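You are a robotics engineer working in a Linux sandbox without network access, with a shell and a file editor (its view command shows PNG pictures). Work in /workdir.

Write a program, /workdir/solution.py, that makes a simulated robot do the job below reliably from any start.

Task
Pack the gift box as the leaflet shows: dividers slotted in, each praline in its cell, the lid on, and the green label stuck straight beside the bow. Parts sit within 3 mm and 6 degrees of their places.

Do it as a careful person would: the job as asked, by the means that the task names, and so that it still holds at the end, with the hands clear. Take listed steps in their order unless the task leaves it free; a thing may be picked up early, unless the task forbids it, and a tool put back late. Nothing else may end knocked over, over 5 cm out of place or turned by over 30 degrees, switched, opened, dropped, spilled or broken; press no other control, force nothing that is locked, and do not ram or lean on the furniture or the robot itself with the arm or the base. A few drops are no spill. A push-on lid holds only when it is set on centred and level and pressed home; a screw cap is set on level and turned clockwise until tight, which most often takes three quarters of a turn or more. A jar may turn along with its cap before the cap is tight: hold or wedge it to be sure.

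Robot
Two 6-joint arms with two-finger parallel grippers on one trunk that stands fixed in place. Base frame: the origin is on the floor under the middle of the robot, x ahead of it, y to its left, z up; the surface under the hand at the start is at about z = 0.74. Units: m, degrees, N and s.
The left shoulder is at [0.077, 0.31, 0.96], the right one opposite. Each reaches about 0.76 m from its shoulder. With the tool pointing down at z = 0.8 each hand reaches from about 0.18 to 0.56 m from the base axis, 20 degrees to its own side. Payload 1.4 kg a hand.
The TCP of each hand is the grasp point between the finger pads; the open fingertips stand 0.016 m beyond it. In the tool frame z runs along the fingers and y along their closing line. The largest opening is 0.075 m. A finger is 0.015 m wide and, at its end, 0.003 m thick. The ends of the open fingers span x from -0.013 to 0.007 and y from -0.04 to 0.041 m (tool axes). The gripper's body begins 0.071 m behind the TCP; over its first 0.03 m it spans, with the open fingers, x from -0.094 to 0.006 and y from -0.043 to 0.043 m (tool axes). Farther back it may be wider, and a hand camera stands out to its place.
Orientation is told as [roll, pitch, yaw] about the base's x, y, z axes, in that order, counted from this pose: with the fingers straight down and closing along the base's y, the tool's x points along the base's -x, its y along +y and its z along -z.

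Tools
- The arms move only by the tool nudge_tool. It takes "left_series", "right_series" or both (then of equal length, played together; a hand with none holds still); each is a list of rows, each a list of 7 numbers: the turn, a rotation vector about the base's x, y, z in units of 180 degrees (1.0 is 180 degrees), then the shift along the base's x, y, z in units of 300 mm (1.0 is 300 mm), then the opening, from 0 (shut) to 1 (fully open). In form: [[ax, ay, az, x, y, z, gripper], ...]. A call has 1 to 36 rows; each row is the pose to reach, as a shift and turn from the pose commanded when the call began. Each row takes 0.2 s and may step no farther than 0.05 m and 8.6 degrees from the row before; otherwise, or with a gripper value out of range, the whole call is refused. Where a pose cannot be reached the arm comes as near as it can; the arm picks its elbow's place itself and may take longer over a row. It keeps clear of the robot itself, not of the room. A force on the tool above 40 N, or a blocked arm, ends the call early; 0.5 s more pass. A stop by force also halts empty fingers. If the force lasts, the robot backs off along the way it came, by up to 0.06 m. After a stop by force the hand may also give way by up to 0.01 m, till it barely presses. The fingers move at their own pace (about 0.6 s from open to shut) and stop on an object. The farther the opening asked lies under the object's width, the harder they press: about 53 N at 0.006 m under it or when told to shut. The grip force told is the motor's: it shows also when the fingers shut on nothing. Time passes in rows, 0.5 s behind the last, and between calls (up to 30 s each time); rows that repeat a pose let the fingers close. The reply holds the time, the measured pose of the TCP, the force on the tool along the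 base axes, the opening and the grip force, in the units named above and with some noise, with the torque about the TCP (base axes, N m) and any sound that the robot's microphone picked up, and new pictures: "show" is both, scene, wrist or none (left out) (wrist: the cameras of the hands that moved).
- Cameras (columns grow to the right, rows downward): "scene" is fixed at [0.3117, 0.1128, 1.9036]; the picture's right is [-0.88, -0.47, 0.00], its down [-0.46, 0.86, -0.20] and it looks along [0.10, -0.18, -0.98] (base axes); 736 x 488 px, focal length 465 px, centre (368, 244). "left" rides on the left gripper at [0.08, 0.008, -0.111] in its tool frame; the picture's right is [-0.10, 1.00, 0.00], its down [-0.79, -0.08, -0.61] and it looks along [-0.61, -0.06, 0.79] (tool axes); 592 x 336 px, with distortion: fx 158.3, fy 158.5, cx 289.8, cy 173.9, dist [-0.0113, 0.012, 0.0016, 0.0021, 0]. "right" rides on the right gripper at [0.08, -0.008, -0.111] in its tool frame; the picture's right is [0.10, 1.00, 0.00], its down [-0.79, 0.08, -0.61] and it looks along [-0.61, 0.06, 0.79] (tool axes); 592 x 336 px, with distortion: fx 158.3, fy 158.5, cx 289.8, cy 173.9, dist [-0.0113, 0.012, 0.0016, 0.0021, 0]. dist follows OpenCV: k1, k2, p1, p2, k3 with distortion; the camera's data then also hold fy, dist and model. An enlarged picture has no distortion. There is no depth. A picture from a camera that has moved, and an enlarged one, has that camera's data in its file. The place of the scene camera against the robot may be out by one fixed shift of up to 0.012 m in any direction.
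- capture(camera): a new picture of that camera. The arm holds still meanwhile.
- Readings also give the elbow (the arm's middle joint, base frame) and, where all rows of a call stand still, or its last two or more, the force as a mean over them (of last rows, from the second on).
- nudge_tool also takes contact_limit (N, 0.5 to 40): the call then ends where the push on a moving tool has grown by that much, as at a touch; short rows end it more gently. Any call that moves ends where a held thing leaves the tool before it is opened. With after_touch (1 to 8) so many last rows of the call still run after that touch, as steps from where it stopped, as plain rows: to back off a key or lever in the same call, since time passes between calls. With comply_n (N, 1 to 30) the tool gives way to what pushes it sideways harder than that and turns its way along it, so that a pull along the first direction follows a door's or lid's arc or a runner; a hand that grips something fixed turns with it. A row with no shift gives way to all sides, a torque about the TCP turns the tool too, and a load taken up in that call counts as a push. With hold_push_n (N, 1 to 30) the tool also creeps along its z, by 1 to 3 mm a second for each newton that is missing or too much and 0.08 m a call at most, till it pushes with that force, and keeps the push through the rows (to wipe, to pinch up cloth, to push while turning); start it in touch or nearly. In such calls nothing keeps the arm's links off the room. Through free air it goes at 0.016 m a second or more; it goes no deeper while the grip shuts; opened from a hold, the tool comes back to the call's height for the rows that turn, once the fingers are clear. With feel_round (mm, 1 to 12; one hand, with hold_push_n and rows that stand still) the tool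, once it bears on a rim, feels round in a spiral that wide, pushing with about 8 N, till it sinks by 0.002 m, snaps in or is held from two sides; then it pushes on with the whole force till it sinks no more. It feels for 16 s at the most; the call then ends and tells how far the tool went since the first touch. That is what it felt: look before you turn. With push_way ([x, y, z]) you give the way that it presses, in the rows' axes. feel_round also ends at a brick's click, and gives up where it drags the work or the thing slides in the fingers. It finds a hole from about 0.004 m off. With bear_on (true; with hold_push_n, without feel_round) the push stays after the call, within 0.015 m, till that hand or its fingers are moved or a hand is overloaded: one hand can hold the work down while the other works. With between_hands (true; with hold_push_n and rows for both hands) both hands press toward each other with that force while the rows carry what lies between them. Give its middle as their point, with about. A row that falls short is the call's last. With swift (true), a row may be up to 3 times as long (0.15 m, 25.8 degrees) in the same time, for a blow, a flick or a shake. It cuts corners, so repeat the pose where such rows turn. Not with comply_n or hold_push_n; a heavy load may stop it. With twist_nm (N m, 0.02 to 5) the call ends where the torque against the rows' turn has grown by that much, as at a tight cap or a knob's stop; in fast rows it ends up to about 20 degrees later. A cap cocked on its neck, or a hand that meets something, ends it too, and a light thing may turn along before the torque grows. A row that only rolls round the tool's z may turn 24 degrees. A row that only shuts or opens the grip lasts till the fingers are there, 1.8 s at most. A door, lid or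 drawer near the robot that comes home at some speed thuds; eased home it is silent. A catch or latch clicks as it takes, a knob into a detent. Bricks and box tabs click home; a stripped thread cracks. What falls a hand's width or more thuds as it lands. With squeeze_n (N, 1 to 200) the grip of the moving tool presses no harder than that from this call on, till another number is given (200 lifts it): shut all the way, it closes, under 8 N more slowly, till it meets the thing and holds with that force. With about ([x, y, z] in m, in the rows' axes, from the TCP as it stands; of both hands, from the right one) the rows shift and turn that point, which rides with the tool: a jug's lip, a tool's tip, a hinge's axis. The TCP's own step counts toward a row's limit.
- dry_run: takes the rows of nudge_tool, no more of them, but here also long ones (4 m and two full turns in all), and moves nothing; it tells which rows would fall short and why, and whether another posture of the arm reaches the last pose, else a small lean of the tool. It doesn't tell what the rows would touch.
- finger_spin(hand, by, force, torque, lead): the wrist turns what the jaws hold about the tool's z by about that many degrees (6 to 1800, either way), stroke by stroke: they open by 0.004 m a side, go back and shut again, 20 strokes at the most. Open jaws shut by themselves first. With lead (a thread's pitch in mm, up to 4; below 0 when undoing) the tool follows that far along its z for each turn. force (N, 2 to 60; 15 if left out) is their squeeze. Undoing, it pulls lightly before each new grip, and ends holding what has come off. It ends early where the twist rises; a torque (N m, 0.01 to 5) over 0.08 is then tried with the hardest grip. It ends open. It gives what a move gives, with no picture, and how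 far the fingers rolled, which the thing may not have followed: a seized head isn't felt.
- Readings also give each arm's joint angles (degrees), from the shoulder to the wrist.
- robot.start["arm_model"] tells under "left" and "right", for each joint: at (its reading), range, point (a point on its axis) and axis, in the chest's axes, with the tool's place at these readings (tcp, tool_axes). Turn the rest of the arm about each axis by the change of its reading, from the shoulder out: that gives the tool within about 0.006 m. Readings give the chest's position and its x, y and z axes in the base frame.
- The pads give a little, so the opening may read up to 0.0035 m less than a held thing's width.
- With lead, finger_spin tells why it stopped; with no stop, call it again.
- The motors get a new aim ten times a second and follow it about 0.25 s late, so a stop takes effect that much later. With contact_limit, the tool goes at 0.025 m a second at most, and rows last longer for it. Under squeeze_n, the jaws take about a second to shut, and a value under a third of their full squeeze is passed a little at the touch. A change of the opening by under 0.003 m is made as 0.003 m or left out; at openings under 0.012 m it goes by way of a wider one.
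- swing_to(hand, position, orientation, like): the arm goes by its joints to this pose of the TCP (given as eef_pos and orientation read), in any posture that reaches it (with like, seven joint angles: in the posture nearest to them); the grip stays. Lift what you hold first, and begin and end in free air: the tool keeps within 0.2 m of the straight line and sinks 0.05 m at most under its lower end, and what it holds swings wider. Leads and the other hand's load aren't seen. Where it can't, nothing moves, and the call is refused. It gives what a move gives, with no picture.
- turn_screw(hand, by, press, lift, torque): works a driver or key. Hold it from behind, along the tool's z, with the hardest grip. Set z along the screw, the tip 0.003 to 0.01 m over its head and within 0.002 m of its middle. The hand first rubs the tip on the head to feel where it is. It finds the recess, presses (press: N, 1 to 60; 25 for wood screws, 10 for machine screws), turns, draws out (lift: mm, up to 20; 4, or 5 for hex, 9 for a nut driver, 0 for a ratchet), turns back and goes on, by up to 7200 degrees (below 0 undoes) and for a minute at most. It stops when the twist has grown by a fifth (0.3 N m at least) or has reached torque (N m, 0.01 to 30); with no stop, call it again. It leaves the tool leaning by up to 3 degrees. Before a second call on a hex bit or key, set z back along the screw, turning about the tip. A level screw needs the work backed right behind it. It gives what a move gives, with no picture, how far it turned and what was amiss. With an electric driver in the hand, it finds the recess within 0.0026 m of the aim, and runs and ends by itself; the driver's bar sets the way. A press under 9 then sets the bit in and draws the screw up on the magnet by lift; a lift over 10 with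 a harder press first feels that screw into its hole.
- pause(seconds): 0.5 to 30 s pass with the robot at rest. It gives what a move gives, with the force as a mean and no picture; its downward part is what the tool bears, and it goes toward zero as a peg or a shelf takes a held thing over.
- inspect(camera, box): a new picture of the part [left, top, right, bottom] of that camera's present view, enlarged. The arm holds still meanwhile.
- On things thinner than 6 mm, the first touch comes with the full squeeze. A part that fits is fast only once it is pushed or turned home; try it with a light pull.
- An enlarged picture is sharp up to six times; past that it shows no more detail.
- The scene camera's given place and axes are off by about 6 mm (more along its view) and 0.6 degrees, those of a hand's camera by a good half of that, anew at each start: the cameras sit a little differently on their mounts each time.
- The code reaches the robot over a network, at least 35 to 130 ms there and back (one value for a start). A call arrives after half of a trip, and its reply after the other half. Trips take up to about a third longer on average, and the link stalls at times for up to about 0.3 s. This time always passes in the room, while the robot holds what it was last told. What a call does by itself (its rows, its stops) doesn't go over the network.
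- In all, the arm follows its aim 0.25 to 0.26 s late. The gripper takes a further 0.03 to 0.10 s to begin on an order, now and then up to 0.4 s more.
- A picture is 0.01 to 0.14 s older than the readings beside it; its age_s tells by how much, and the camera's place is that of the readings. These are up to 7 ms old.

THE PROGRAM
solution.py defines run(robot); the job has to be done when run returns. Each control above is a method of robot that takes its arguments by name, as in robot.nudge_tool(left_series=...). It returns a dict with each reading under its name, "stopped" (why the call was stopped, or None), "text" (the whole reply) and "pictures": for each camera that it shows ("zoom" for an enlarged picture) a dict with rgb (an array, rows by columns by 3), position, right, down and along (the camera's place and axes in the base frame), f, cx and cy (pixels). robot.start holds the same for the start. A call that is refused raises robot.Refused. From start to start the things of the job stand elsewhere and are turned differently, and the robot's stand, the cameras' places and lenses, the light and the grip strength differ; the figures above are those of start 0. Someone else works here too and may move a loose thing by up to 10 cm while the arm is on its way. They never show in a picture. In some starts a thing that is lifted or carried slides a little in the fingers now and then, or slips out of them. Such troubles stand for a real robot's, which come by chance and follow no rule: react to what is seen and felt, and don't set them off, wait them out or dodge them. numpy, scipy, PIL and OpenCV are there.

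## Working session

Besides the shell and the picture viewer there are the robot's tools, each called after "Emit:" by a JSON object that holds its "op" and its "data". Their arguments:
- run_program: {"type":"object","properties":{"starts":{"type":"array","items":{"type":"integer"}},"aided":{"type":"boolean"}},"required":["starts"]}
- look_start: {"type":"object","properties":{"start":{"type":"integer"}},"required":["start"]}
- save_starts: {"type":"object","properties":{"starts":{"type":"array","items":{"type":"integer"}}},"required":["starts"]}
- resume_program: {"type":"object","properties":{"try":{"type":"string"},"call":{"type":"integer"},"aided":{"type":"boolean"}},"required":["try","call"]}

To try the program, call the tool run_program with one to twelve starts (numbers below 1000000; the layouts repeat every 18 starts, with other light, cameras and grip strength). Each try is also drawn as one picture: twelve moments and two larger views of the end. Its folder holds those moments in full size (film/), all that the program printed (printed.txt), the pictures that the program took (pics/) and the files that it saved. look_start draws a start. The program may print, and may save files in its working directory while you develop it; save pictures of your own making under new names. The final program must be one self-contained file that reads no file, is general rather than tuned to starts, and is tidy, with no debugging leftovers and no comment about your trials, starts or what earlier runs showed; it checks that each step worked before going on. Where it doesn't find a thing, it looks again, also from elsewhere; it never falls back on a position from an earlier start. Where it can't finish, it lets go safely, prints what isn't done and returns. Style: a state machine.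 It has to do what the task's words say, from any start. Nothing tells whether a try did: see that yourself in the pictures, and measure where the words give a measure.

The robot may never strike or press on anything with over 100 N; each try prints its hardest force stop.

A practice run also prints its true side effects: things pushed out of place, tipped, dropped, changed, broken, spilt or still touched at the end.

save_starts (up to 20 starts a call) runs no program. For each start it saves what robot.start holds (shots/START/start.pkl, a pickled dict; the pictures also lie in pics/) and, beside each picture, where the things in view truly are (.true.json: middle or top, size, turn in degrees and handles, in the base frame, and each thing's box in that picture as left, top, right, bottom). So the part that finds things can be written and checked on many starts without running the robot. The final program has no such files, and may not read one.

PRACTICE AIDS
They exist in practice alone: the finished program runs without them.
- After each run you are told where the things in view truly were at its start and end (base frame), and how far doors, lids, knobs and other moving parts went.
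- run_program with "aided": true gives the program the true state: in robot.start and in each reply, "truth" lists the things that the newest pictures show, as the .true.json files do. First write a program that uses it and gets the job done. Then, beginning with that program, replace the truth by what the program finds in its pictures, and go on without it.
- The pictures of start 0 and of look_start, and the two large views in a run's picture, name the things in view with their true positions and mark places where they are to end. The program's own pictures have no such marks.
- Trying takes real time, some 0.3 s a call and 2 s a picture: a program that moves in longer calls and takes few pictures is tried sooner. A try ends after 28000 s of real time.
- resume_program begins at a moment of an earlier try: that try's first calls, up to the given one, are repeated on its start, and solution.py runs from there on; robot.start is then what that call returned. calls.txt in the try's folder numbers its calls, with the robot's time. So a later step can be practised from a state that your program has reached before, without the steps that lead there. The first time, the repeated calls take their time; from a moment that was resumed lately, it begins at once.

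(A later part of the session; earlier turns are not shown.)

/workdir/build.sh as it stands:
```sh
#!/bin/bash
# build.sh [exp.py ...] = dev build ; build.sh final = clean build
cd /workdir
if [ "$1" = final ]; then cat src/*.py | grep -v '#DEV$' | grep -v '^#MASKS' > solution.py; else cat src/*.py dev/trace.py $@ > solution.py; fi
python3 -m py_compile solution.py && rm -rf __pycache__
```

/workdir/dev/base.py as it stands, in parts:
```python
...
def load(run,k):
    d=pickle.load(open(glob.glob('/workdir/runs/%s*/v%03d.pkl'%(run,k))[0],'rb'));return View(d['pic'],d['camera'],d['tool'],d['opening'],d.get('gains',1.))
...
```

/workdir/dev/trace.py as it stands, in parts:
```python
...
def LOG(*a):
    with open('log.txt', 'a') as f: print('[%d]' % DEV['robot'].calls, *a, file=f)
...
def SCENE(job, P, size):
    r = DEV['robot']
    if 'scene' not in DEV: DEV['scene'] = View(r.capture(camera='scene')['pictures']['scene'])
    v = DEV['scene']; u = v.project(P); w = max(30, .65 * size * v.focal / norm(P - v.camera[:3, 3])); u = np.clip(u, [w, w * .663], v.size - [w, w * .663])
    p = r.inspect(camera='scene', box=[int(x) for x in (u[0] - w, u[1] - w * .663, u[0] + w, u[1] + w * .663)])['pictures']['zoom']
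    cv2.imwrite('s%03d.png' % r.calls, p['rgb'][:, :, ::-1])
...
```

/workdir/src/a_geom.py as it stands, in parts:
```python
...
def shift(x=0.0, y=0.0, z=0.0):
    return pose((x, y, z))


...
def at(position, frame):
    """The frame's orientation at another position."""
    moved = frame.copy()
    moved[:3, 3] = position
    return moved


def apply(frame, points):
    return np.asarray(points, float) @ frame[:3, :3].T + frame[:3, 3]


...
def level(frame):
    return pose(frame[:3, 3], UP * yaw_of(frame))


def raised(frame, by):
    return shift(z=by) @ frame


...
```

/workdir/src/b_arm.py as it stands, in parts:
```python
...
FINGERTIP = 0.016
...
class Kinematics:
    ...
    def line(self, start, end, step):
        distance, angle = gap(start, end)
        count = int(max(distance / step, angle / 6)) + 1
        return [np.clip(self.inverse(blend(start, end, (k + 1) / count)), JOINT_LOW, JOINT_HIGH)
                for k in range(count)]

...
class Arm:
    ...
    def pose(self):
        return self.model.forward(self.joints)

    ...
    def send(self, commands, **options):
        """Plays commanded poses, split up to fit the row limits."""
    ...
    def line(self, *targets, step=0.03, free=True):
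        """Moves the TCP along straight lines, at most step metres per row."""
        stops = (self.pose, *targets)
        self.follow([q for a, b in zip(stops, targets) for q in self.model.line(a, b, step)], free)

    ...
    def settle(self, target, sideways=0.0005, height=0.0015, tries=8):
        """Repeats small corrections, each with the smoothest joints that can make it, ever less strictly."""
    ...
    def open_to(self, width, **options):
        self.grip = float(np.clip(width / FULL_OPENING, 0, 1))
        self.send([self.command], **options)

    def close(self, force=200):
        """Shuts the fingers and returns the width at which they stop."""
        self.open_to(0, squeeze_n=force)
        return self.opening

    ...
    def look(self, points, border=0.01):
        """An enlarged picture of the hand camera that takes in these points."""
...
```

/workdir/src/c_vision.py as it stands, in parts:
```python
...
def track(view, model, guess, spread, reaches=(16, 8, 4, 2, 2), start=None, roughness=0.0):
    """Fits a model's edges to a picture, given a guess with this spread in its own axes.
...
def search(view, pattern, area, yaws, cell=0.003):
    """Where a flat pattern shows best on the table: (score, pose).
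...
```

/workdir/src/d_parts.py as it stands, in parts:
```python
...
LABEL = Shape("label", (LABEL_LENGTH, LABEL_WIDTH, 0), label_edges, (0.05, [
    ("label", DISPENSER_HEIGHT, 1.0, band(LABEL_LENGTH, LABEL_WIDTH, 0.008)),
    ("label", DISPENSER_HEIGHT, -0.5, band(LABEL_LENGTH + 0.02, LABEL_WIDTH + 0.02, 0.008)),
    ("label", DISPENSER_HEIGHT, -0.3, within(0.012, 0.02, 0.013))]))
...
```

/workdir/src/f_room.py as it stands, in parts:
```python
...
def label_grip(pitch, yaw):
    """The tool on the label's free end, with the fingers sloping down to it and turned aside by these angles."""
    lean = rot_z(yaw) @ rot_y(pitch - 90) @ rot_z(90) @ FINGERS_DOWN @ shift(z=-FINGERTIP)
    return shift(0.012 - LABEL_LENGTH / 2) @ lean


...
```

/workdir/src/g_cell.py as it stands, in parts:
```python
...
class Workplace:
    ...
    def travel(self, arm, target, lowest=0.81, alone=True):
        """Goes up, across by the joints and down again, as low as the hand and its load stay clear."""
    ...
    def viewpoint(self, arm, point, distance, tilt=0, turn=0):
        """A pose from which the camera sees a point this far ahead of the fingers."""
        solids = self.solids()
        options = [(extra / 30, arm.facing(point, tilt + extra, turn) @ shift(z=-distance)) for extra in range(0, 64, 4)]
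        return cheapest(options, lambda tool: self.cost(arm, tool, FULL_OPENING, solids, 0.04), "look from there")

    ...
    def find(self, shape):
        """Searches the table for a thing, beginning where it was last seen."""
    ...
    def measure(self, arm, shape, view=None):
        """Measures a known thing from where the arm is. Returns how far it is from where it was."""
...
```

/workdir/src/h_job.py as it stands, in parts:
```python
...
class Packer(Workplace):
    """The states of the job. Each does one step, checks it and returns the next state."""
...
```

```bash
cd /workdir && grep -v settle runs/049_start435/log.txt | cut -c1-200; ls runs/049_start435/ | grep -E "^(v|s)[0-9]" | tr '\n' ' '; python - <<'EOF'
import cv2,pickle,glob,numpy as np
d='runs/049_start435/'
vs=sorted(glob.glob(d+'v*.pkl'))[-5:]; ss=sorted(glob.glob(d+'s[0-9]*.png'))
A=[cv2.resize(pickle.load(open(v,'rb'))['pic']['rgb'][:,:,::-1],(400,227)) for v in vs]
B=[cv2.resize(cv2.imread(s),(400,265)) for s in ss]
cv2.imwrite('tmp/a.png',np.clip(np.vstack([np.hstack(A),np.hstack(B)])*1.3,0,255).astype(np.uint8))
EOF
```

```text
[669] STATE take_label 1489.8 0
[672] recognise label 0.92 0.98 [374.3, 322.0, 820.5, 0.2, 2.2, -0.9]
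[674] measure label 1.00 [374.4, 321.8, 817.7, 0.5, 1.3, -0.7]
[676] label 0.85 [-1.8, -4.3, 3.1, 0.3, 0.9, 0.0] 32 -10
[681] tip rel [-18.69  -4.06   2.09]
s684.png s687.png s690.png s693.png s696.png v672.pkl v674.pkl v676.pkl v682.pkl v683.pkl v686.pkl v689.pkl v692.pkl v695.pkl 
```

View /workdir/tmp/a.png

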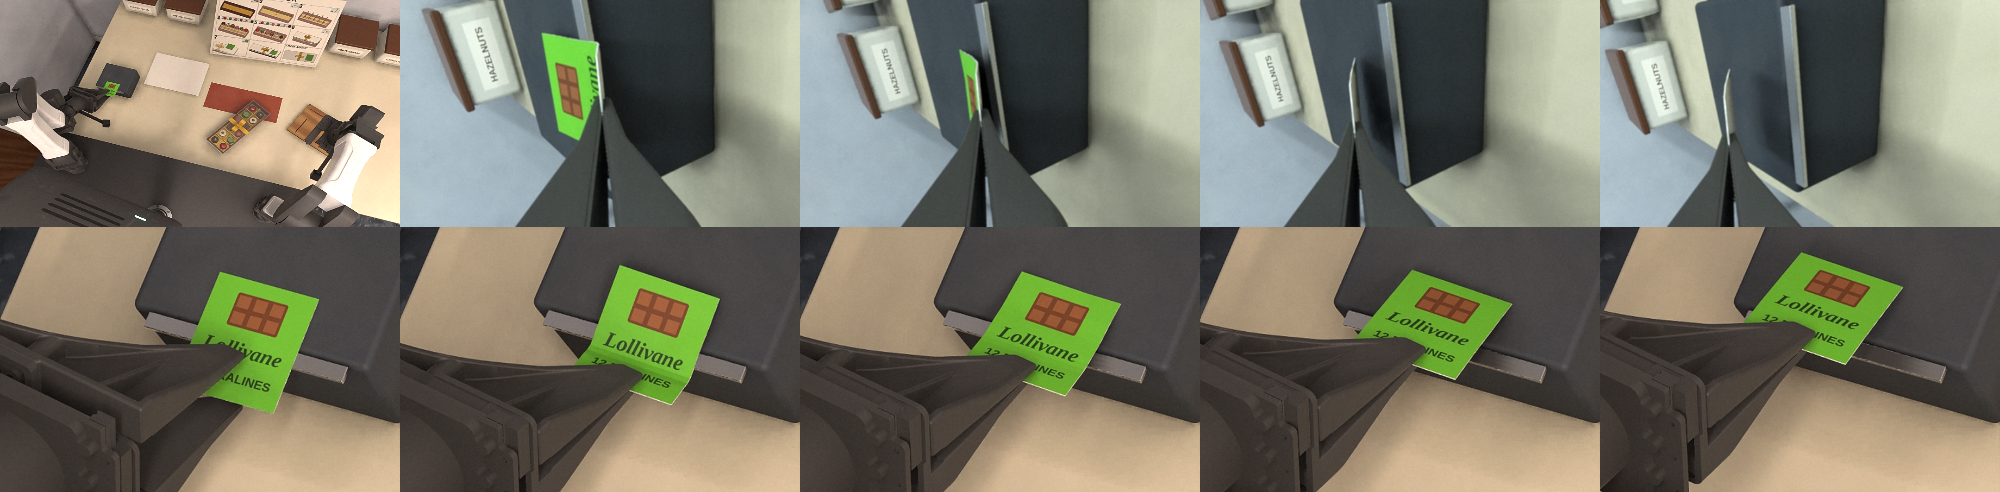

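```bash
cd /workdir && cat > dev/exp_peek.py <<'EOF'
def peek(self):
    L = apply(self.known[LABEL], LABEL.corners); arm = self.left; arm.command = arm.reading; arm.grip = 0
    LOG('tip rel', apply(inv(self.known[LABEL]) @ arm.pose, (0, 0, FINGERTIP)) * 1e3, arm.opening)
    arm.look(L, .02); SCENE(self, self.known[LABEL][:3, 3], .15)
    for k in range(4):
        arm.line(raised(arm.pose, 0.008), step=0.003, free=False)
        arm.look(L, .03); SCENE(self, self.known[LABEL][:3, 3], .15)
Packer.peek = peek
EOF
echo /workdir/runs/048_start435/ck682.pkl peek > dev/resume.txt; ./build.sh dev/exp_peek.py
```

```text
(no output)
```

Emit:
{"op": "resume_program", "data": {"try": "048_start435", "call": 681}}

```text
start 435: the program ran to its end; ended at 1533 s after 15 calls; force stops 0; side effects: none; picture: runs/050_start435/film.png
truly, at the start (base frame, m): praline box middle [0.392, -0.178, 0.756], turned -106.0 degrees; long divider middle [0.469, -0.505, 0.752], turned -114.0 degrees; short divider middle [0.433, -0.38, 0.752], turned -24.0 degrees; short divider middle [0.413, -0.425, 0.752], turned -24.0 degrees; short divider middle [0.393, -0.471, 0.752], turned -24.0 degrees; short divider middle [0.373, -0.517, 0.752], turned -24.0 degrees; short divider middle [0.352, -0.563, 0.752], turned -24.0 degrees; dark dome praline middle [0.488, 0.115, 0.756], turned 54.0 degrees; dark dome praline middle [0.478, 0.056, 0.756], turned -87.0 degrees; white nut praline middle [0.602, 0.215, 0.754], turned -90.0 degrees; white nut praline middle [0.665, 0.145, 0.749], turned -52.0 degrees; square milk praline middle [0.488, 0.216, 0.755], turned -90.0 degrees; square milk praline middle [0.488, 0.159, 0.755], turned -90.0 degrees; pink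 fluted praline middle [0.545, 0.102, 0.756], turned -90.0 degrees; pink fluted praline middle [0.57, 0.031, 0.756], turned -173.0 degrees; green pistachio praline middle [0.64, 0.085, 0.753], turned 68.0 degrees
truly, at the end (base frame, m): praline box middle [0.364, -0.159, 0.756], turned 150.0 degrees; long divider middle [0.364, -0.158, 0.753], turned 150.0 degrees; short divider middle [0.432, -0.198, 0.753], turned 60.0 degrees; short divider middle [0.398, -0.178, 0.753], turned 60.0 degrees; short divider middle [0.33, -0.139, 0.753], turned 60.0 degrees; short divider middle [0.297, -0.119, 0.752], turned 60.0 degrees; dark dome praline middle [0.437, -0.224, 0.756], turned 39.0 degrees; dark dome praline middle [0.289, -0.092, 0.755], turned -102.0 degrees; white nut praline middle [0.405, -0.204, 0.754], turned -120.0 degrees; white nut praline middle [0.322, -0.111, 0.754], turned -84.0 degrees; square milk praline middle [0.357, -0.133, 0.755], turned 149.0 degrees; square milk praline middle [0.371, -0.184, 0.755], turned 150.0 degrees; pink fluted praline middle [0.337, -0.166, 0.755], turned -105.0 degrees; pink fluted praline middle [0.391, -0.149, 0.756], turned 171.0 degrees; green pistachio praline middle [0.302, -0.146, 0.755], turned 29.0 degrees; green pistachio praline middle [0.424, -0.172, 0.755], turned -151.0 degrees
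Not done: stick the label on
```

```bash
cd /workdir && cat > tmp/pk.py <<'EOF'
import cv2,pickle,glob,numpy as np,sys
d='runs/'+sys.argv[1]+'/'
vs=[v for v in sorted(glob.glob(d+'v*.pkl'))]; ss=sorted(glob.glob(d+'s[0-9]*.png'))
P=[pickle.load(open(v,'rb'))['pic']['rgb'] for v in vs]; P=[p for p in P if p.shape[1]!=736][-len(ss):]
A=[cv2.resize(p[:,:,::-1],(400,227)) for p in P]
B=[cv2.resize(cv2.imread(s),(400,265)) for s in ss]
cv2.imwrite('tmp/a.png',np.clip(np.vstack([np.hstack(A),np.hstack(B)])*1.3,0,255).astype(np.uint8))
EOF
grep -v settle runs/050_start435/log.txt | cut -c1-200; python tmp/pk.py 050_start435
```

```text
[682] STATE peek 1524.2 0
[682] tip rel [-19.82  -4.16   5.45] 0.0
```

View /workdir/tmp/a.png

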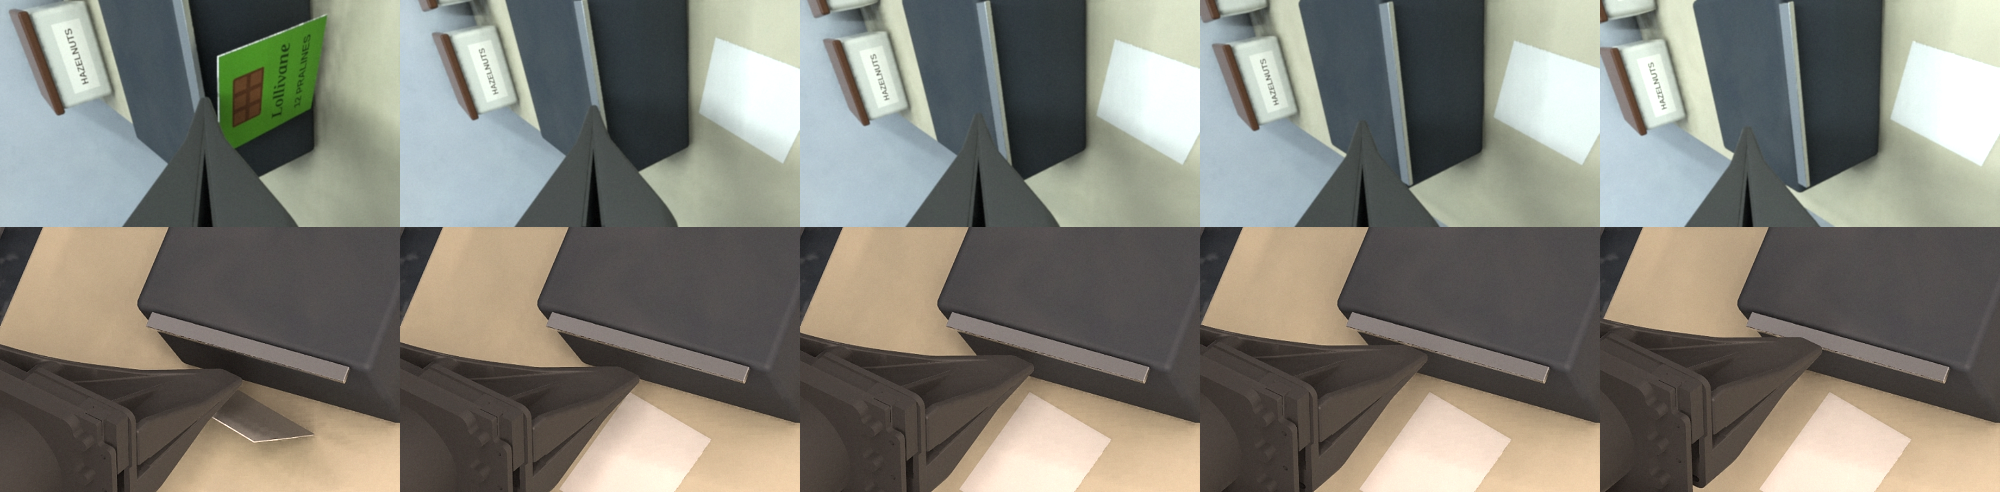

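```bash
cd /workdir && grep -E "^\[(67[6-9]|68[01])\]" runs/048_start435/log.txt | cut -c1-160; grep -E "^\[(67[6-9]|68[01])\]" runs/049_start435/log.txt | cut -c1-160
cat > dev/exp_pinch.py <<'EOF'
def take_label(self):
    lines = open('/workdir/dev/variants.txt').read().splitlines()
    open('/workdir/dev/variants.txt', 'w').write('\n'.join(lines[1:]))
    P = dict(pitch=44, yaw=-10, bite=12, dz=0, force=200, pre=0, opening=30); P.update(eval('dict(%s)' % lines[0]))
    LOG('VARIANT', lines[0])
    arm = self.left
    self.travel(arm, self.viewpoint(arm, self.find(LABEL)[:3, 3], 0.07, 20))
    self.measure(arm, LABEL)
    label = self.known[LABEL] = level(self.known[LABEL])
    grip, arm.grip = shift((P['bite'] - 12) / 1e3, 0, P['dz'] / 1e3) @ label_grip(P['pitch'], P['yaw']), P['opening'] / 75
    self.travel(arm, label @ grip @ shift(z=-0.027), 0.84)
    fit = track(arm.look(apply(label, LABEL.corners), 0.025), label_edges, label, [0.004] * 3 + [0.7] * 3, (20, 10, 4, 2))
    L = at(fit.pose[:3, 3], label); target = L @ grip
    arm.line(target @ shift(z=-0.018), target, step=0.005)
    arm.settle(target, 0.001, 0.001, 6)
    LOG('tip rel', apply(inv(L) @ arm.pose, (0, 0, FINGERTIP)) * 1e3)
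    if P['pre']: arm.open_to(P['pre'] / 1e3)
    arm.close(P['force'])
    LOG('tip rel', apply(inv(L) @ arm.pose, (0, 0, FINGERTIP)) * 1e3, arm.opening)
    SCENE(self, L[:3, 3], .12)
    arm.close()
    arm.line(raised(arm.pose, 0.03), raised(arm.pose, 0.05), step=0.003, free=False)
    SCENE(self, L[:3, 3] + (0, 0, .05), .12)
Packer.take_label = take_label
EOF
cat > tmp/pv.py <<'EOF'
import cv2,glob,numpy as np,sys,re
cols=[]
for n in range(int(sys.argv[1]),int(sys.argv[2])+1):
    d=glob.glob('runs/%03d_*'%n)[0]; log=open(d+'/log.txt').read()
    name=re.search('VARIANT (.*)',log)[1]; print(n,name,re.findall('tip rel (.*)',log),re.findall('STOPPED.*',log))
    B=[cv2.resize(cv2.imread(s),(330,219)) for s in sorted(glob.glob(d+'/s[0-9]*.png'))][:2]
    while len(B)<2: B.append(np.zeros((219,330,3),np.uint8))
    c=np.vstack(B); cv2.putText(c,'%d %s'%(n,name),(2,14),0,.45,(0,0,255),1); cols.append(c)
while len(cols)%6 and len(cols)>6: cols.append(cols[0]*0)
cv2.imwrite('tmp/a.png',np.vstack([np.hstack(cols[i:i+6]) for i in range(0,len(cols),6)]))
EOF
printf 'pitch=44\npitch=44,bite=16\npitch=44,force=6\npitch=34,dz=2\npitch=34,dz=-2\npitch=34,bite=9\n' > dev/variants.txt
echo /workdir/runs/048_start435/ck669.pkl > dev/resume.txt; ./build.sh dev/exp_pinch.py
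```

```text
[676] label 0.80 [-1.7, -4.5, 3.4, 0.2, 0.9, -0.2] 32 -10
[677]   settle [-2.67 -0.52  0.28] [0.29 0.1  0.12]
[678]   settle [-0.6  -0.25 -1.05] [ 0.5  -0.96 -0.09]
[679]   settle [ 0.11  0.07 -1.13] [ 0.67 -1.1   0.02]
[680]   settle [ 0.01  0.36 -0.93] [ 0.58 -1.08  0.12]
[681] pinched 0.0 [0.1, 0.7, -0.6]
[676] label 0.85 [-1.8, -4.3, 3.1, 0.3, 0.9, 0.0] 32 -10
[677]   settle [-1.69 -1.16  0.14] [-0.16 -0.13 -0.06]
[678]   settle [-0.48 -0.85 -1.28] [ 0.26 -0.62 -0.03]
[679]   settle [1.62 0.59 0.95] [ 0.8  -1.53 -0.06]
[680]   settle [3.57 2.43 5.21] [ 0.77 -1.11  0.01]
[681]   settle [-1.02 -0.15  1.13] [-0.25  0.5  -0.  ]
[681] tip rel [-18.69  -4.06   2.09]
```

Emit:
{"op": "resume_program", "data": {"try": "048_start435", "call": 669}}

```text
start 435: the program ran to its end; ended at 1529 s after 17 calls; force stops 0; side effects: gb label is still touched; picture: runs/051_start435/film.png
truly, at the start (base frame, m): praline box middle [0.392, -0.178, 0.756], turned -106.0 degrees; long divider middle [0.469, -0.505, 0.752], turned -114.0 degrees; short divider middle [0.433, -0.38, 0.752], turned -24.0 degrees; short divider middle [0.413, -0.425, 0.752], turned -24.0 degrees; short divider middle [0.393, -0.471, 0.752], turned -24.0 degrees; short divider middle [0.373, -0.517, 0.752], turned -24.0 degrees; short divider middle [0.352, -0.563, 0.752], turned -24.0 degrees; dark dome praline middle [0.488, 0.115, 0.756], turned 54.0 degrees; dark dome praline middle [0.478, 0.056, 0.756], turned -87.0 degrees; white nut praline middle [0.602, 0.215, 0.754], turned -90.0 degrees; white nut praline middle [0.665, 0.145, 0.749], turned -52.0 degrees; square milk praline middle [0.488, 0.216, 0.755], turned -90.0 degrees; square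 milk praline middle [0.488, 0.159, 0.755], turned -90.0 degrees; pink fluted praline middle [0.545, 0.102, 0.756], turned -90.0 degrees; pink fluted praline middle [0.57, 0.031, 0.756], turned -173.0 degrees; green pistachio praline middle [0.64, 0.085, 0.753], turned 68.0 degrees
truly, at the end (base frame, m): praline box middle [0.364, -0.159, 0.756], turned 150.0 degrees; long divider middle [0.364, -0.158, 0.753], turned 150.0 degrees; short divider middle [0.432, -0.198, 0.753], turned 60.0 degrees; short divider middle [0.398, -0.178, 0.753], turned 60.0 degrees; short divider middle [0.33, -0.139, 0.753], turned 60.0 degrees; short divider middle [0.297, -0.119, 0.752], turned 60.0 degrees; dark dome praline middle [0.437, -0.224, 0.756], turned 39.0 degrees; dark dome praline middle [0.289, -0.092, 0.755], turned -102.0 degrees; white nut praline middle [0.405, -0.204, 0.754], turned -120.0 degrees; white nut praline middle [0.322, -0.111, 0.754], turned -84.0 degrees; square milk praline middle [0.357, -0.133, 0.755], turned 149.0 degrees; square milk praline middle [0.371, -0.184, 0.755], turned 150.0 degrees; pink fluted praline middle [0.337, -0.166, 0.755], turned -105.0 degrees; pink fluted praline middle [0.391, -0.149, 0.756], turned 171.0 degrees; green pistachio praline middle [0.302, -0.146, 0.755], turned 29.0 degrees; green pistachio praline middle [0.424, -0.172, 0.755], turned -151.0 degrees
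Not done: stick the label on
```

Emit:
{"op": "resume_program", "data": {"try": "048_start435", "call": 669}}

```text
start 435: the program ran to its end; ended at 1526 s after 15 calls; force stops 0; side effects: gb label is still touched; picture: runs/052_start435/film.png
truly, at the start (base frame, m): praline box middle [0.392, -0.178, 0.756], turned -106.0 degrees; long divider middle [0.469, -0.505, 0.752], turned -114.0 degrees; short divider middle [0.433, -0.38, 0.752], turned -24.0 degrees; short divider middle [0.413, -0.425, 0.752], turned -24.0 degrees; short divider middle [0.393, -0.471, 0.752], turned -24.0 degrees; short divider middle [0.373, -0.517, 0.752], turned -24.0 degrees; short divider middle [0.352, -0.563, 0.752], turned -24.0 degrees; dark dome praline middle [0.488, 0.115, 0.756], turned 54.0 degrees; dark dome praline middle [0.478, 0.056, 0.756], turned -87.0 degrees; white nut praline middle [0.602, 0.215, 0.754], turned -90.0 degrees; white nut praline middle [0.665, 0.145, 0.749], turned -52.0 degrees; square milk praline middle [0.488, 0.216, 0.755], turned -90.0 degrees; square milk praline middle [0.488, 0.159, 0.755], turned -90.0 degrees; pink fluted praline middle [0.545, 0.102, 0.756], turned -90.0 degrees; pink fluted praline middle [0.57, 0.031, 0.756], turned -173.0 degrees; green pistachio praline middle [0.64, 0.085, 0.753], turned 68.0 degrees
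truly, at the end (base frame, m): praline box middle [0.364, -0.159, 0.756], turned 150.0 degrees; long divider middle [0.364, -0.158, 0.753], turned 150.0 degrees; short divider middle [0.432, -0.198, 0.753], turned 60.0 degrees; short divider middle [0.398, -0.178, 0.753], turned 60.0 degrees; short divider middle [0.33, -0.139, 0.753], turned 60.0 degrees; short divider middle [0.297, -0.119, 0.752], turned 60.0 degrees; dark dome praline middle [0.437, -0.224, 0.756], turned 39.0 degrees; dark dome praline middle [0.289, -0.092, 0.755], turned -102.0 degrees; white nut praline middle [0.405, -0.204, 0.754], turned -120.0 degrees; white nut praline middle [0.322, -0.111, 0.754], turned -84.0 degrees; square milk praline middle [0.357, -0.133, 0.755], turned 149.0 degrees; square milk praline middle [0.371, -0.184, 0.755], turned 150.0 degrees; pink fluted praline middle [0.337, -0.166, 0.755], turned -105.0 degrees; pink fluted praline middle [0.391, -0.149, 0.756], turned 171.0 degrees; green pistachio praline middle [0.302, -0.146, 0.755], turned 29.0 degrees; green pistachio praline middle [0.424, -0.172, 0.755], turned -151.0 degrees
Not done: stick the label on
```

Emit:
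{"op": "resume_program", "data": {"try": "048_start435", "call": 669}}

```text
start 435: the program ran to its end; ended at 1528 s after 15 calls; force stops 0; side effects: gb label is still touched; picture: runs/053_start435/film.png
truly, at the start (base frame, m): praline box middle [0.392, -0.178, 0.756], turned -106.0 degrees; long divider middle [0.469, -0.505, 0.752], turned -114.0 degrees; short divider middle [0.433, -0.38, 0.752], turned -24.0 degrees; short divider middle [0.413, -0.425, 0.752], turned -24.0 degrees; short divider middle [0.393, -0.471, 0.752], turned -24.0 degrees; short divider middle [0.373, -0.517, 0.752], turned -24.0 degrees; short divider middle [0.352, -0.563, 0.752], turned -24.0 degrees; dark dome praline middle [0.488, 0.115, 0.756], turned 54.0 degrees; dark dome praline middle [0.478, 0.056, 0.756], turned -87.0 degrees; white nut praline middle [0.602, 0.215, 0.754], turned -90.0 degrees; white nut praline middle [0.665, 0.145, 0.749], turned -52.0 degrees; square milk praline middle [0.488, 0.216, 0.755], turned -90.0 degrees; square milk praline middle [0.488, 0.159, 0.755], turned -90.0 degrees; pink fluted praline middle [0.545, 0.102, 0.756], turned -90.0 degrees; pink fluted praline middle [0.57, 0.031, 0.756], turned -173.0 degrees; green pistachio praline middle [0.64, 0.085, 0.753], turned 68.0 degrees
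truly, at the end (base frame, m): praline box middle [0.364, -0.159, 0.756], turned 150.0 degrees; long divider middle [0.364, -0.158, 0.753], turned 150.0 degrees; short divider middle [0.432, -0.198, 0.753], turned 60.0 degrees; short divider middle [0.398, -0.178, 0.753], turned 60.0 degrees; short divider middle [0.33, -0.139, 0.753], turned 60.0 degrees; short divider middle [0.297, -0.119, 0.752], turned 60.0 degrees; dark dome praline middle [0.437, -0.224, 0.756], turned 39.0 degrees; dark dome praline middle [0.289, -0.092, 0.755], turned -102.0 degrees; white nut praline middle [0.405, -0.204, 0.754], turned -120.0 degrees; white nut praline middle [0.322, -0.111, 0.754], turned -84.0 degrees; square milk praline middle [0.357, -0.133, 0.755], turned 149.0 degrees; square milk praline middle [0.371, -0.184, 0.755], turned 150.0 degrees; pink fluted praline middle [0.337, -0.166, 0.755], turned -105.0 degrees; pink fluted praline middle [0.391, -0.149, 0.756], turned 171.0 degrees; green pistachio praline middle [0.302, -0.146, 0.755], turned 29.0 degrees; green pistachio praline middle [0.424, -0.172, 0.755], turned -151.0 degrees
Not done: stick the label on
```

Emit:
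{"op": "resume_program", "data": {"try": "048_start435", "call": 669}}

```text
start 435: the program ran to its end; ended at 1529 s after 16 calls; force stops 0; side effects: gb label is still touched; picture: runs/054_start435/film.png
truly, at the start (base frame, m): praline box middle [0.392, -0.178, 0.756], turned -106.0 degrees; long divider middle [0.469, -0.505, 0.752], turned -114.0 degrees; short divider middle [0.433, -0.38, 0.752], turned -24.0 degrees; short divider middle [0.413, -0.425, 0.752], turned -24.0 degrees; short divider middle [0.393, -0.471, 0.752], turned -24.0 degrees; short divider middle [0.373, -0.517, 0.752], turned -24.0 degrees; short divider middle [0.352, -0.563, 0.752], turned -24.0 degrees; dark dome praline middle [0.488, 0.115, 0.756], turned 54.0 degrees; dark dome praline middle [0.478, 0.056, 0.756], turned -87.0 degrees; white nut praline middle [0.602, 0.215, 0.754], turned -90.0 degrees; white nut praline middle [0.665, 0.145, 0.749], turned -52.0 degrees; square milk praline middle [0.488, 0.216, 0.755], turned -90.0 degrees; square milk praline middle [0.488, 0.159, 0.755], turned -90.0 degrees; pink fluted praline middle [0.545, 0.102, 0.756], turned -90.0 degrees; pink fluted praline middle [0.57, 0.031, 0.756], turned -173.0 degrees; green pistachio praline middle [0.64, 0.085, 0.753], turned 68.0 degrees
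truly, at the end (base frame, m): praline box middle [0.364, -0.159, 0.756], turned 150.0 degrees; long divider middle [0.364, -0.158, 0.753], turned 150.0 degrees; short divider middle [0.432, -0.198, 0.753], turned 60.0 degrees; short divider middle [0.398, -0.178, 0.753], turned 60.0 degrees; short divider middle [0.33, -0.139, 0.753], turned 60.0 degrees; short divider middle [0.297, -0.119, 0.752], turned 60.0 degrees; dark dome praline middle [0.437, -0.224, 0.756], turned 39.0 degrees; dark dome praline middle [0.289, -0.092, 0.755], turned -102.0 degrees; white nut praline middle [0.405, -0.204, 0.754], turned -120.0 degrees; white nut praline middle [0.322, -0.111, 0.754], turned -84.0 degrees; square milk praline middle [0.357, -0.133, 0.755], turned 149.0 degrees; square milk praline middle [0.371, -0.184, 0.755], turned 150.0 degrees; pink fluted praline middle [0.337, -0.166, 0.755], turned -105.0 degrees; pink fluted praline middle [0.391, -0.149, 0.756], turned 171.0 degrees; green pistachio praline middle [0.302, -0.146, 0.755], turned 29.0 degrees; green pistachio praline middle [0.424, -0.172, 0.755], turned -151.0 degrees
Not done: stick the label on
```

Emit:
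{"op": "resume_program", "data": {"try": "048_start435", "call": 669}}

```text
start 435: the program ran to its end; ended at 1527 s after 15 calls; force stops 0; side effects: gb label is still touched; picture: runs/055_start435/film.png
truly, at the start (base frame, m): praline box middle [0.392, -0.178, 0.756], turned -106.0 degrees; long divider middle [0.469, -0.505, 0.752], turned -114.0 degrees; short divider middle [0.433, -0.38, 0.752], turned -24.0 degrees; short divider middle [0.413, -0.425, 0.752], turned -24.0 degrees; short divider middle [0.393, -0.471, 0.752], turned -24.0 degrees; short divider middle [0.373, -0.517, 0.752], turned -24.0 degrees; short divider middle [0.352, -0.563, 0.752], turned -24.0 degrees; dark dome praline middle [0.488, 0.115, 0.756], turned 54.0 degrees; dark dome praline middle [0.478, 0.056, 0.756], turned -87.0 degrees; white nut praline middle [0.602, 0.215, 0.754], turned -90.0 degrees; white nut praline middle [0.665, 0.145, 0.749], turned -52.0 degrees; square milk praline middle [0.488, 0.216, 0.755], turned -90.0 degrees; square milk praline middle [0.488, 0.159, 0.755], turned -90.0 degrees; pink fluted praline middle [0.545, 0.102, 0.756], turned -90.0 degrees; pink fluted praline middle [0.57, 0.031, 0.756], turned -173.0 degrees; green pistachio praline middle [0.64, 0.085, 0.753], turned 68.0 degrees
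truly, at the end (base frame, m): praline box middle [0.364, -0.159, 0.756], turned 150.0 degrees; long divider middle [0.364, -0.158, 0.753], turned 150.0 degrees; short divider middle [0.432, -0.198, 0.753], turned 60.0 degrees; short divider middle [0.398, -0.178, 0.753], turned 60.0 degrees; short divider middle [0.33, -0.139, 0.753], turned 60.0 degrees; short divider middle [0.297, -0.119, 0.752], turned 60.0 degrees; dark dome praline middle [0.437, -0.224, 0.756], turned 39.0 degrees; dark dome praline middle [0.289, -0.092, 0.755], turned -102.0 degrees; white nut praline middle [0.405, -0.204, 0.754], turned -120.0 degrees; white nut praline middle [0.322, -0.111, 0.754], turned -84.0 degrees; square milk praline middle [0.357, -0.133, 0.755], turned 149.0 degrees; square milk praline middle [0.371, -0.184, 0.755], turned 150.0 degrees; pink fluted praline middle [0.337, -0.166, 0.755], turned -105.0 degrees; pink fluted praline middle [0.391, -0.149, 0.756], turned 171.0 degrees; green pistachio praline middle [0.302, -0.146, 0.755], turned 29.0 degrees; green pistachio praline middle [0.424, -0.172, 0.755], turned -151.0 degrees
Not done: stick the label on
```

Emit:
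{"op": "resume_program", "data": {"try": "048_start435", "call": 669}}

```text
start 435: the program ran to its end; ended at 1527 s after 15 calls; force stops 0; side effects: gb label is still touched; picture: runs/056_start435/film.png
truly, at the start (base frame, m): praline box middle [0.392, -0.178, 0.756], turned -106.0 degrees; long divider middle [0.469, -0.505, 0.752], turned -114.0 degrees; short divider middle [0.433, -0.38, 0.752], turned -24.0 degrees; short divider middle [0.413, -0.425, 0.752], turned -24.0 degrees; short divider middle [0.393, -0.471, 0.752], turned -24.0 degrees; short divider middle [0.373, -0.517, 0.752], turned -24.0 degrees; short divider middle [0.352, -0.563, 0.752], turned -24.0 degrees; dark dome praline middle [0.488, 0.115, 0.756], turned 54.0 degrees; dark dome praline middle [0.478, 0.056, 0.756], turned -87.0 degrees; white nut praline middle [0.602, 0.215, 0.754], turned -90.0 degrees; white nut praline middle [0.665, 0.145, 0.749], turned -52.0 degrees; square milk praline middle [0.488, 0.216, 0.755], turned -90.0 degrees; square milk praline middle [0.488, 0.159, 0.755], turned -90.0 degrees; pink fluted praline middle [0.545, 0.102, 0.756], turned -90.0 degrees; pink fluted praline middle [0.57, 0.031, 0.756], turned -173.0 degrees; green pistachio praline middle [0.64, 0.085, 0.753], turned 68.0 degrees
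truly, at the end (base frame, m): praline box middle [0.364, -0.159, 0.756], turned 150.0 degrees; long divider middle [0.364, -0.158, 0.753], turned 150.0 degrees; short divider middle [0.432, -0.198, 0.753], turned 60.0 degrees; short divider middle [0.398, -0.178, 0.753], turned 60.0 degrees; short divider middle [0.33, -0.139, 0.753], turned 60.0 degrees; short divider middle [0.297, -0.119, 0.752], turned 60.0 degrees; dark dome praline middle [0.437, -0.224, 0.756], turned 39.0 degrees; dark dome praline middle [0.289, -0.092, 0.755], turned -102.0 degrees; white nut praline middle [0.405, -0.204, 0.754], turned -120.0 degrees; white nut praline middle [0.322, -0.111, 0.754], turned -84.0 degrees; square milk praline middle [0.357, -0.133, 0.755], turned 149.0 degrees; square milk praline middle [0.371, -0.184, 0.755], turned 150.0 degrees; pink fluted praline middle [0.337, -0.166, 0.755], turned -105.0 degrees; pink fluted praline middle [0.391, -0.149, 0.756], turned 171.0 degrees; green pistachio praline middle [0.302, -0.146, 0.755], turned 29.0 degrees; green pistachio praline middle [0.424, -0.172, 0.755], turned -151.0 degrees
Not done: stick the label on
```

```bash
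cd /workdir && python tmp/pv.py 51 56
```

```text
51 pitch=44 ['[-17.47   0.27  -0.2 ]', '[-15.18   0.2    3.81] 0.0002'] []
52 pitch=44,bite=16 ['[-13.51  -0.57  -0.47]', '[-10.54   0.72   5.76] 0.0002'] []
53 pitch=44,force=6 ['[-18.83  -0.67  -0.55]', '[-18.72  -0.67  -0.45] 0.0055'] []
54 pitch=34,dz=2 ['[-18.19   0.52   2.03]', '[-16.68  -0.02   6.9 ] 0.0002'] []
55 pitch=34,dz=-2 ['[-18.24  -0.67  -2.31]', '[-17.37  -0.29   1.97] 0.0002'] []
56 pitch=34,bite=9 ['[-20.85  -0.76  -0.12]', '[-17.94   0.31   5.  ] 0.0002'] []
```

View /workdir/tmp/a.png

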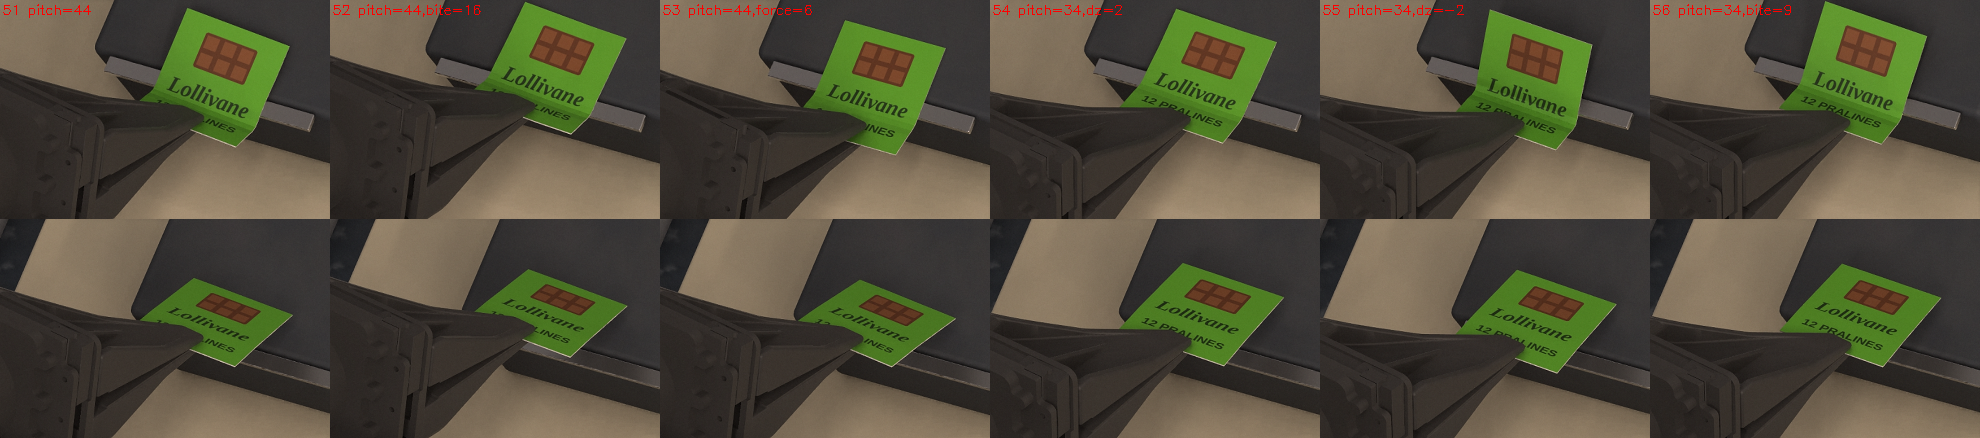

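```bash
cd /workdir && python - <<'EOF'
s=open('dev/exp_pinch.py').read()
a=s.index("    arm.close(P['force'])"); b=s.index("    arm.line(raised(arm.pose, 0.03)")
s=s[:a]+'''    arm.close(P['force'])
    def tip(): LOG('tip rel', apply(inv(L) @ arm.pose, (0, 0, FINGERTIP)) * 1e3, arm.opening, arm.readings['left_finger_force'])
    tip(); arm.send([arm.command] * 10); tip()
    if P['then']: arm.close(P['then']); tip()
    SCENE(self, L[:3, 3], .12)
'''+s[b:]
s=s.replace("pre=0,","pre=0, then=0,").replace("    SCENE(self, L[:3, 3] + (0, 0, .05), .12)","    tip(); SCENE(self, L[:3, 3] + (0, 0, .05), .12)")
open('dev/exp_pinch.py','w').write(s)
EOF
printf 'pitch=34,force=6\npitch=34,force=3,then=200\npitch=34,force=6,then=20,bite=14\n' > dev/variants.txt; ./build.sh dev/exp_pinch.py
```

```text
(no output)
```

Emit:
{"op": "resume_program", "data": {"try": "048_start435", "call": 669}}

```text
start 435: the program ran to its end; ended at 1535 s after 18 calls; force stops 0; side effects: gb label is still touched; picture: runs/057_start435/film.png
truly, at the start (base frame, m): praline box middle [0.392, -0.178, 0.756], turned -106.0 degrees; long divider middle [0.469, -0.505, 0.752], turned -114.0 degrees; short divider middle [0.433, -0.38, 0.752], turned -24.0 degrees; short divider middle [0.413, -0.425, 0.752], turned -24.0 degrees; short divider middle [0.393, -0.471, 0.752], turned -24.0 degrees; short divider middle [0.373, -0.517, 0.752], turned -24.0 degrees; short divider middle [0.352, -0.563, 0.752], turned -24.0 degrees; dark dome praline middle [0.488, 0.115, 0.756], turned 54.0 degrees; dark dome praline middle [0.478, 0.056, 0.756], turned -87.0 degrees; white nut praline middle [0.602, 0.215, 0.754], turned -90.0 degrees; white nut praline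 middle [0.665, 0.145, 0.749], turned -52.0 degrees; square milk praline middle [0.488, 0.216, 0.755], turned -90.0 degrees; square milk praline middle [0.488, 0.159, 0.755], turned -90.0 degrees; pink fluted praline middle [0.545, 0.102, 0.756], turned -90.0 degrees; pink fluted praline middle [0.57, 0.031, 0.756], turned -173.0 degrees; green pistachio praline middle [0.64, 0.085, 0.753], turned 68.0 degrees
truly, at the end (base frame, m): praline box middle [0.364, -0.159, 0.756], turned 150.0 degrees; long divider middle [0.364, -0.158, 0.753], turned 150.0 degrees; short divider middle [0.432, -0.198, 0.753], turned 60.0 degrees; short divider middle [0.398, -0.178, 0.753], turned 60.0 degrees; short divider middle [0.33, -0.139, 0.753], turned 60.0 degrees; short divider middle [0.297, -0.119, 0.752], turned 60.0 degrees; dark dome praline middle [0.437, -0.224, 0.756], turned 39.0 degrees; dark dome praline middle [0.289, -0.092, 0.755], turned -102.0 degrees; white nut praline middle [0.405, -0.204, 0.754], turned -120.0 degrees; white nut praline middle [0.322, -0.111, 0.754], turned -84.0 degrees; square milk praline middle [0.357, -0.133, 0.755], turned 149.0 degrees; square milk praline middle [0.371, -0.184, 0.755], turned 150.0 degrees; pink fluted praline middle [0.337, -0.166, 0.755], turned -105.0 degrees; pink fluted praline middle [0.391, -0.149, 0.756], turned 171.0 degrees; green pistachio praline middle [0.302, -0.146, 0.755], turned 29.0 degrees; green pistachio praline middle [0.424, -0.172, 0.755], turned -151.0 degrees
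Not done: stick the label on
```

Emit:
{"op": "resume_program", "data": {"try": "048_start435", "call": 669}}

```text
start 435: the program ran to its end; ended at 1529 s after 16 calls; force stops 0; side effects: gb label is still touched; picture: runs/058_start435/film.png
truly, at the start (base frame, m): praline box middle [0.392, -0.178, 0.756], turned -106.0 degrees; long divider middle [0.469, -0.505, 0.752], turned -114.0 degrees; short divider middle [0.433, -0.38, 0.752], turned -24.0 degrees; short divider middle [0.413, -0.425, 0.752], turned -24.0 degrees; short divider middle [0.393, -0.471, 0.752], turned -24.0 degrees; short divider middle [0.373, -0.517, 0.752], turned -24.0 degrees; short divider middle [0.352, -0.563, 0.752], turned -24.0 degrees; dark dome praline middle [0.488, 0.115, 0.756], turned 54.0 degrees; dark dome praline middle [0.478, 0.056, 0.756], turned -87.0 degrees; white nut praline middle [0.602, 0.215, 0.754], turned -90.0 degrees; white nut praline middle [0.665, 0.145, 0.749], turned -52.0 degrees; square milk praline middle [0.488, 0.216, 0.755], turned -90.0 degrees; square milk praline middle [0.488, 0.159, 0.755], turned -90.0 degrees; pink fluted praline middle [0.545, 0.102, 0.756], turned -90.0 degrees; pink fluted praline middle [0.57, 0.031, 0.756], turned -173.0 degrees; green pistachio praline middle [0.64, 0.085, 0.753], turned 68.0 degrees
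truly, at the end (base frame, m): praline box middle [0.364, -0.159, 0.756], turned 150.0 degrees; long divider middle [0.364, -0.158, 0.753], turned 150.0 degrees; short divider middle [0.432, -0.198, 0.753], turned 60.0 degrees; short divider middle [0.398, -0.178, 0.753], turned 60.0 degrees; short divider middle [0.33, -0.139, 0.753], turned 60.0 degrees; short divider middle [0.297, -0.119, 0.752], turned 60.0 degrees; dark dome praline middle [0.437, -0.224, 0.756], turned 39.0 degrees; dark dome praline middle [0.289, -0.092, 0.755], turned -102.0 degrees; white nut praline middle [0.405, -0.204, 0.754], turned -120.0 degrees; white nut praline middle [0.322, -0.111, 0.754], turned -84.0 degrees; square milk praline middle [0.357, -0.133, 0.755], turned 149.0 degrees; square milk praline middle [0.371, -0.184, 0.755], turned 150.0 degrees; pink fluted praline middle [0.337, -0.166, 0.755], turned -105.0 degrees; pink fluted praline middle [0.391, -0.149, 0.756], turned 171.0 degrees; green pistachio praline middle [0.302, -0.146, 0.755], turned 29.0 degrees; green pistachio praline middle [0.424, -0.172, 0.755], turned -151.0 degrees
Not done: stick the label on
```

Emit:
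{"op": "resume_program", "data": {"try": "048_start435", "call": 669}}

```text
start 435: the program ran to its end; ended at 1532 s after 16 calls; force stops 0; side effects: gb label is still touched; picture: runs/059_start435/film.png
truly, at the start (base frame, m): praline box middle [0.392, -0.178, 0.756], turned -106.0 degrees; long divider middle [0.469, -0.505, 0.752], turned -114.0 degrees; short divider middle [0.433, -0.38, 0.752], turned -24.0 degrees; short divider middle [0.413, -0.425, 0.752], turned -24.0 degrees; short divider middle [0.393, -0.471, 0.752], turned -24.0 degrees; short divider middle [0.373, -0.517, 0.752], turned -24.0 degrees; short divider middle [0.352, -0.563, 0.752], turned -24.0 degrees; dark dome praline middle [0.488, 0.115, 0.756], turned 54.0 degrees; dark dome praline middle [0.478, 0.056, 0.756], turned -87.0 degrees; white nut praline middle [0.602, 0.215, 0.754], turned -90.0 degrees; white nut praline middle [0.665, 0.145, 0.749], turned -52.0 degrees; square milk praline middle [0.488, 0.216, 0.755], turned -90.0 degrees; square milk praline middle [0.488, 0.159, 0.755], turned -90.0 degrees; pink fluted praline middle [0.545, 0.102, 0.756], turned -90.0 degrees; pink fluted praline middle [0.57, 0.031, 0.756], turned -173.0 degrees; green pistachio praline middle [0.64, 0.085, 0.753], turned 68.0 degrees
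truly, at the end (base frame, m): praline box middle [0.364, -0.159, 0.756], turned 150.0 degrees; long divider middle [0.364, -0.158, 0.753], turned 150.0 degrees; short divider middle [0.432, -0.198, 0.753], turned 60.0 degrees; short divider middle [0.398, -0.178, 0.753], turned 60.0 degrees; short divider middle [0.33, -0.139, 0.753], turned 60.0 degrees; short divider middle [0.297, -0.119, 0.752], turned 60.0 degrees; dark dome praline middle [0.437, -0.224, 0.756], turned 39.0 degrees; dark dome praline middle [0.289, -0.092, 0.755], turned -102.0 degrees; white nut praline middle [0.405, -0.204, 0.754], turned -120.0 degrees; white nut praline middle [0.322, -0.111, 0.754], turned -84.0 degrees; square milk praline middle [0.357, -0.133, 0.755], turned 149.0 degrees; square milk praline middle [0.371, -0.184, 0.755], turned 150.0 degrees; pink fluted praline middle [0.337, -0.166, 0.755], turned -105.0 degrees; pink fluted praline middle [0.391, -0.149, 0.756], turned 171.0 degrees; green pistachio praline middle [0.302, -0.146, 0.755], turned 29.0 degrees; green pistachio praline middle [0.424, -0.172, 0.755], turned -151.0 degrees
Not done: stick the label on
```

```bash
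cd /workdir && python tmp/pv.py 57 59
```

```text
57 pitch=34,force=6 ['[-17.65  -0.22  -0.33]', '[-16.28  -0.23   2.58] 0.0 56.5', '[-16.57  -0.24   2.09] 0.0002 56.7', '[-15.07   0.08  51.96] 0.0002 56.6'] []
58 pitch=34,force=3,then=200 ['[-18.29  -0.13  -0.02]', '[-20.69  -0.06  -3.52] 0.0061 5.9', '[-20.66  -0.06  -3.2 ] 0.0061 5.4', '[-17.82   0.27   2.4 ] 0.0002 47.6', '[-17.36   0.02  53.33] 0.0002 47.6'] []
59 pitch=34,force=6,then=20,bite=14 ['[-15.95  -0.45   0.65]', '[-15.36  -0.17   1.72] 0.0004 25.4', '[-15.36  -0.2    1.8 ] 0.0004 26.6', '[-15.36  -0.2    1.8 ] 0.0004 25.7', '[-15.13  -0.58  52.11] 0.0004 25.9'] []
```

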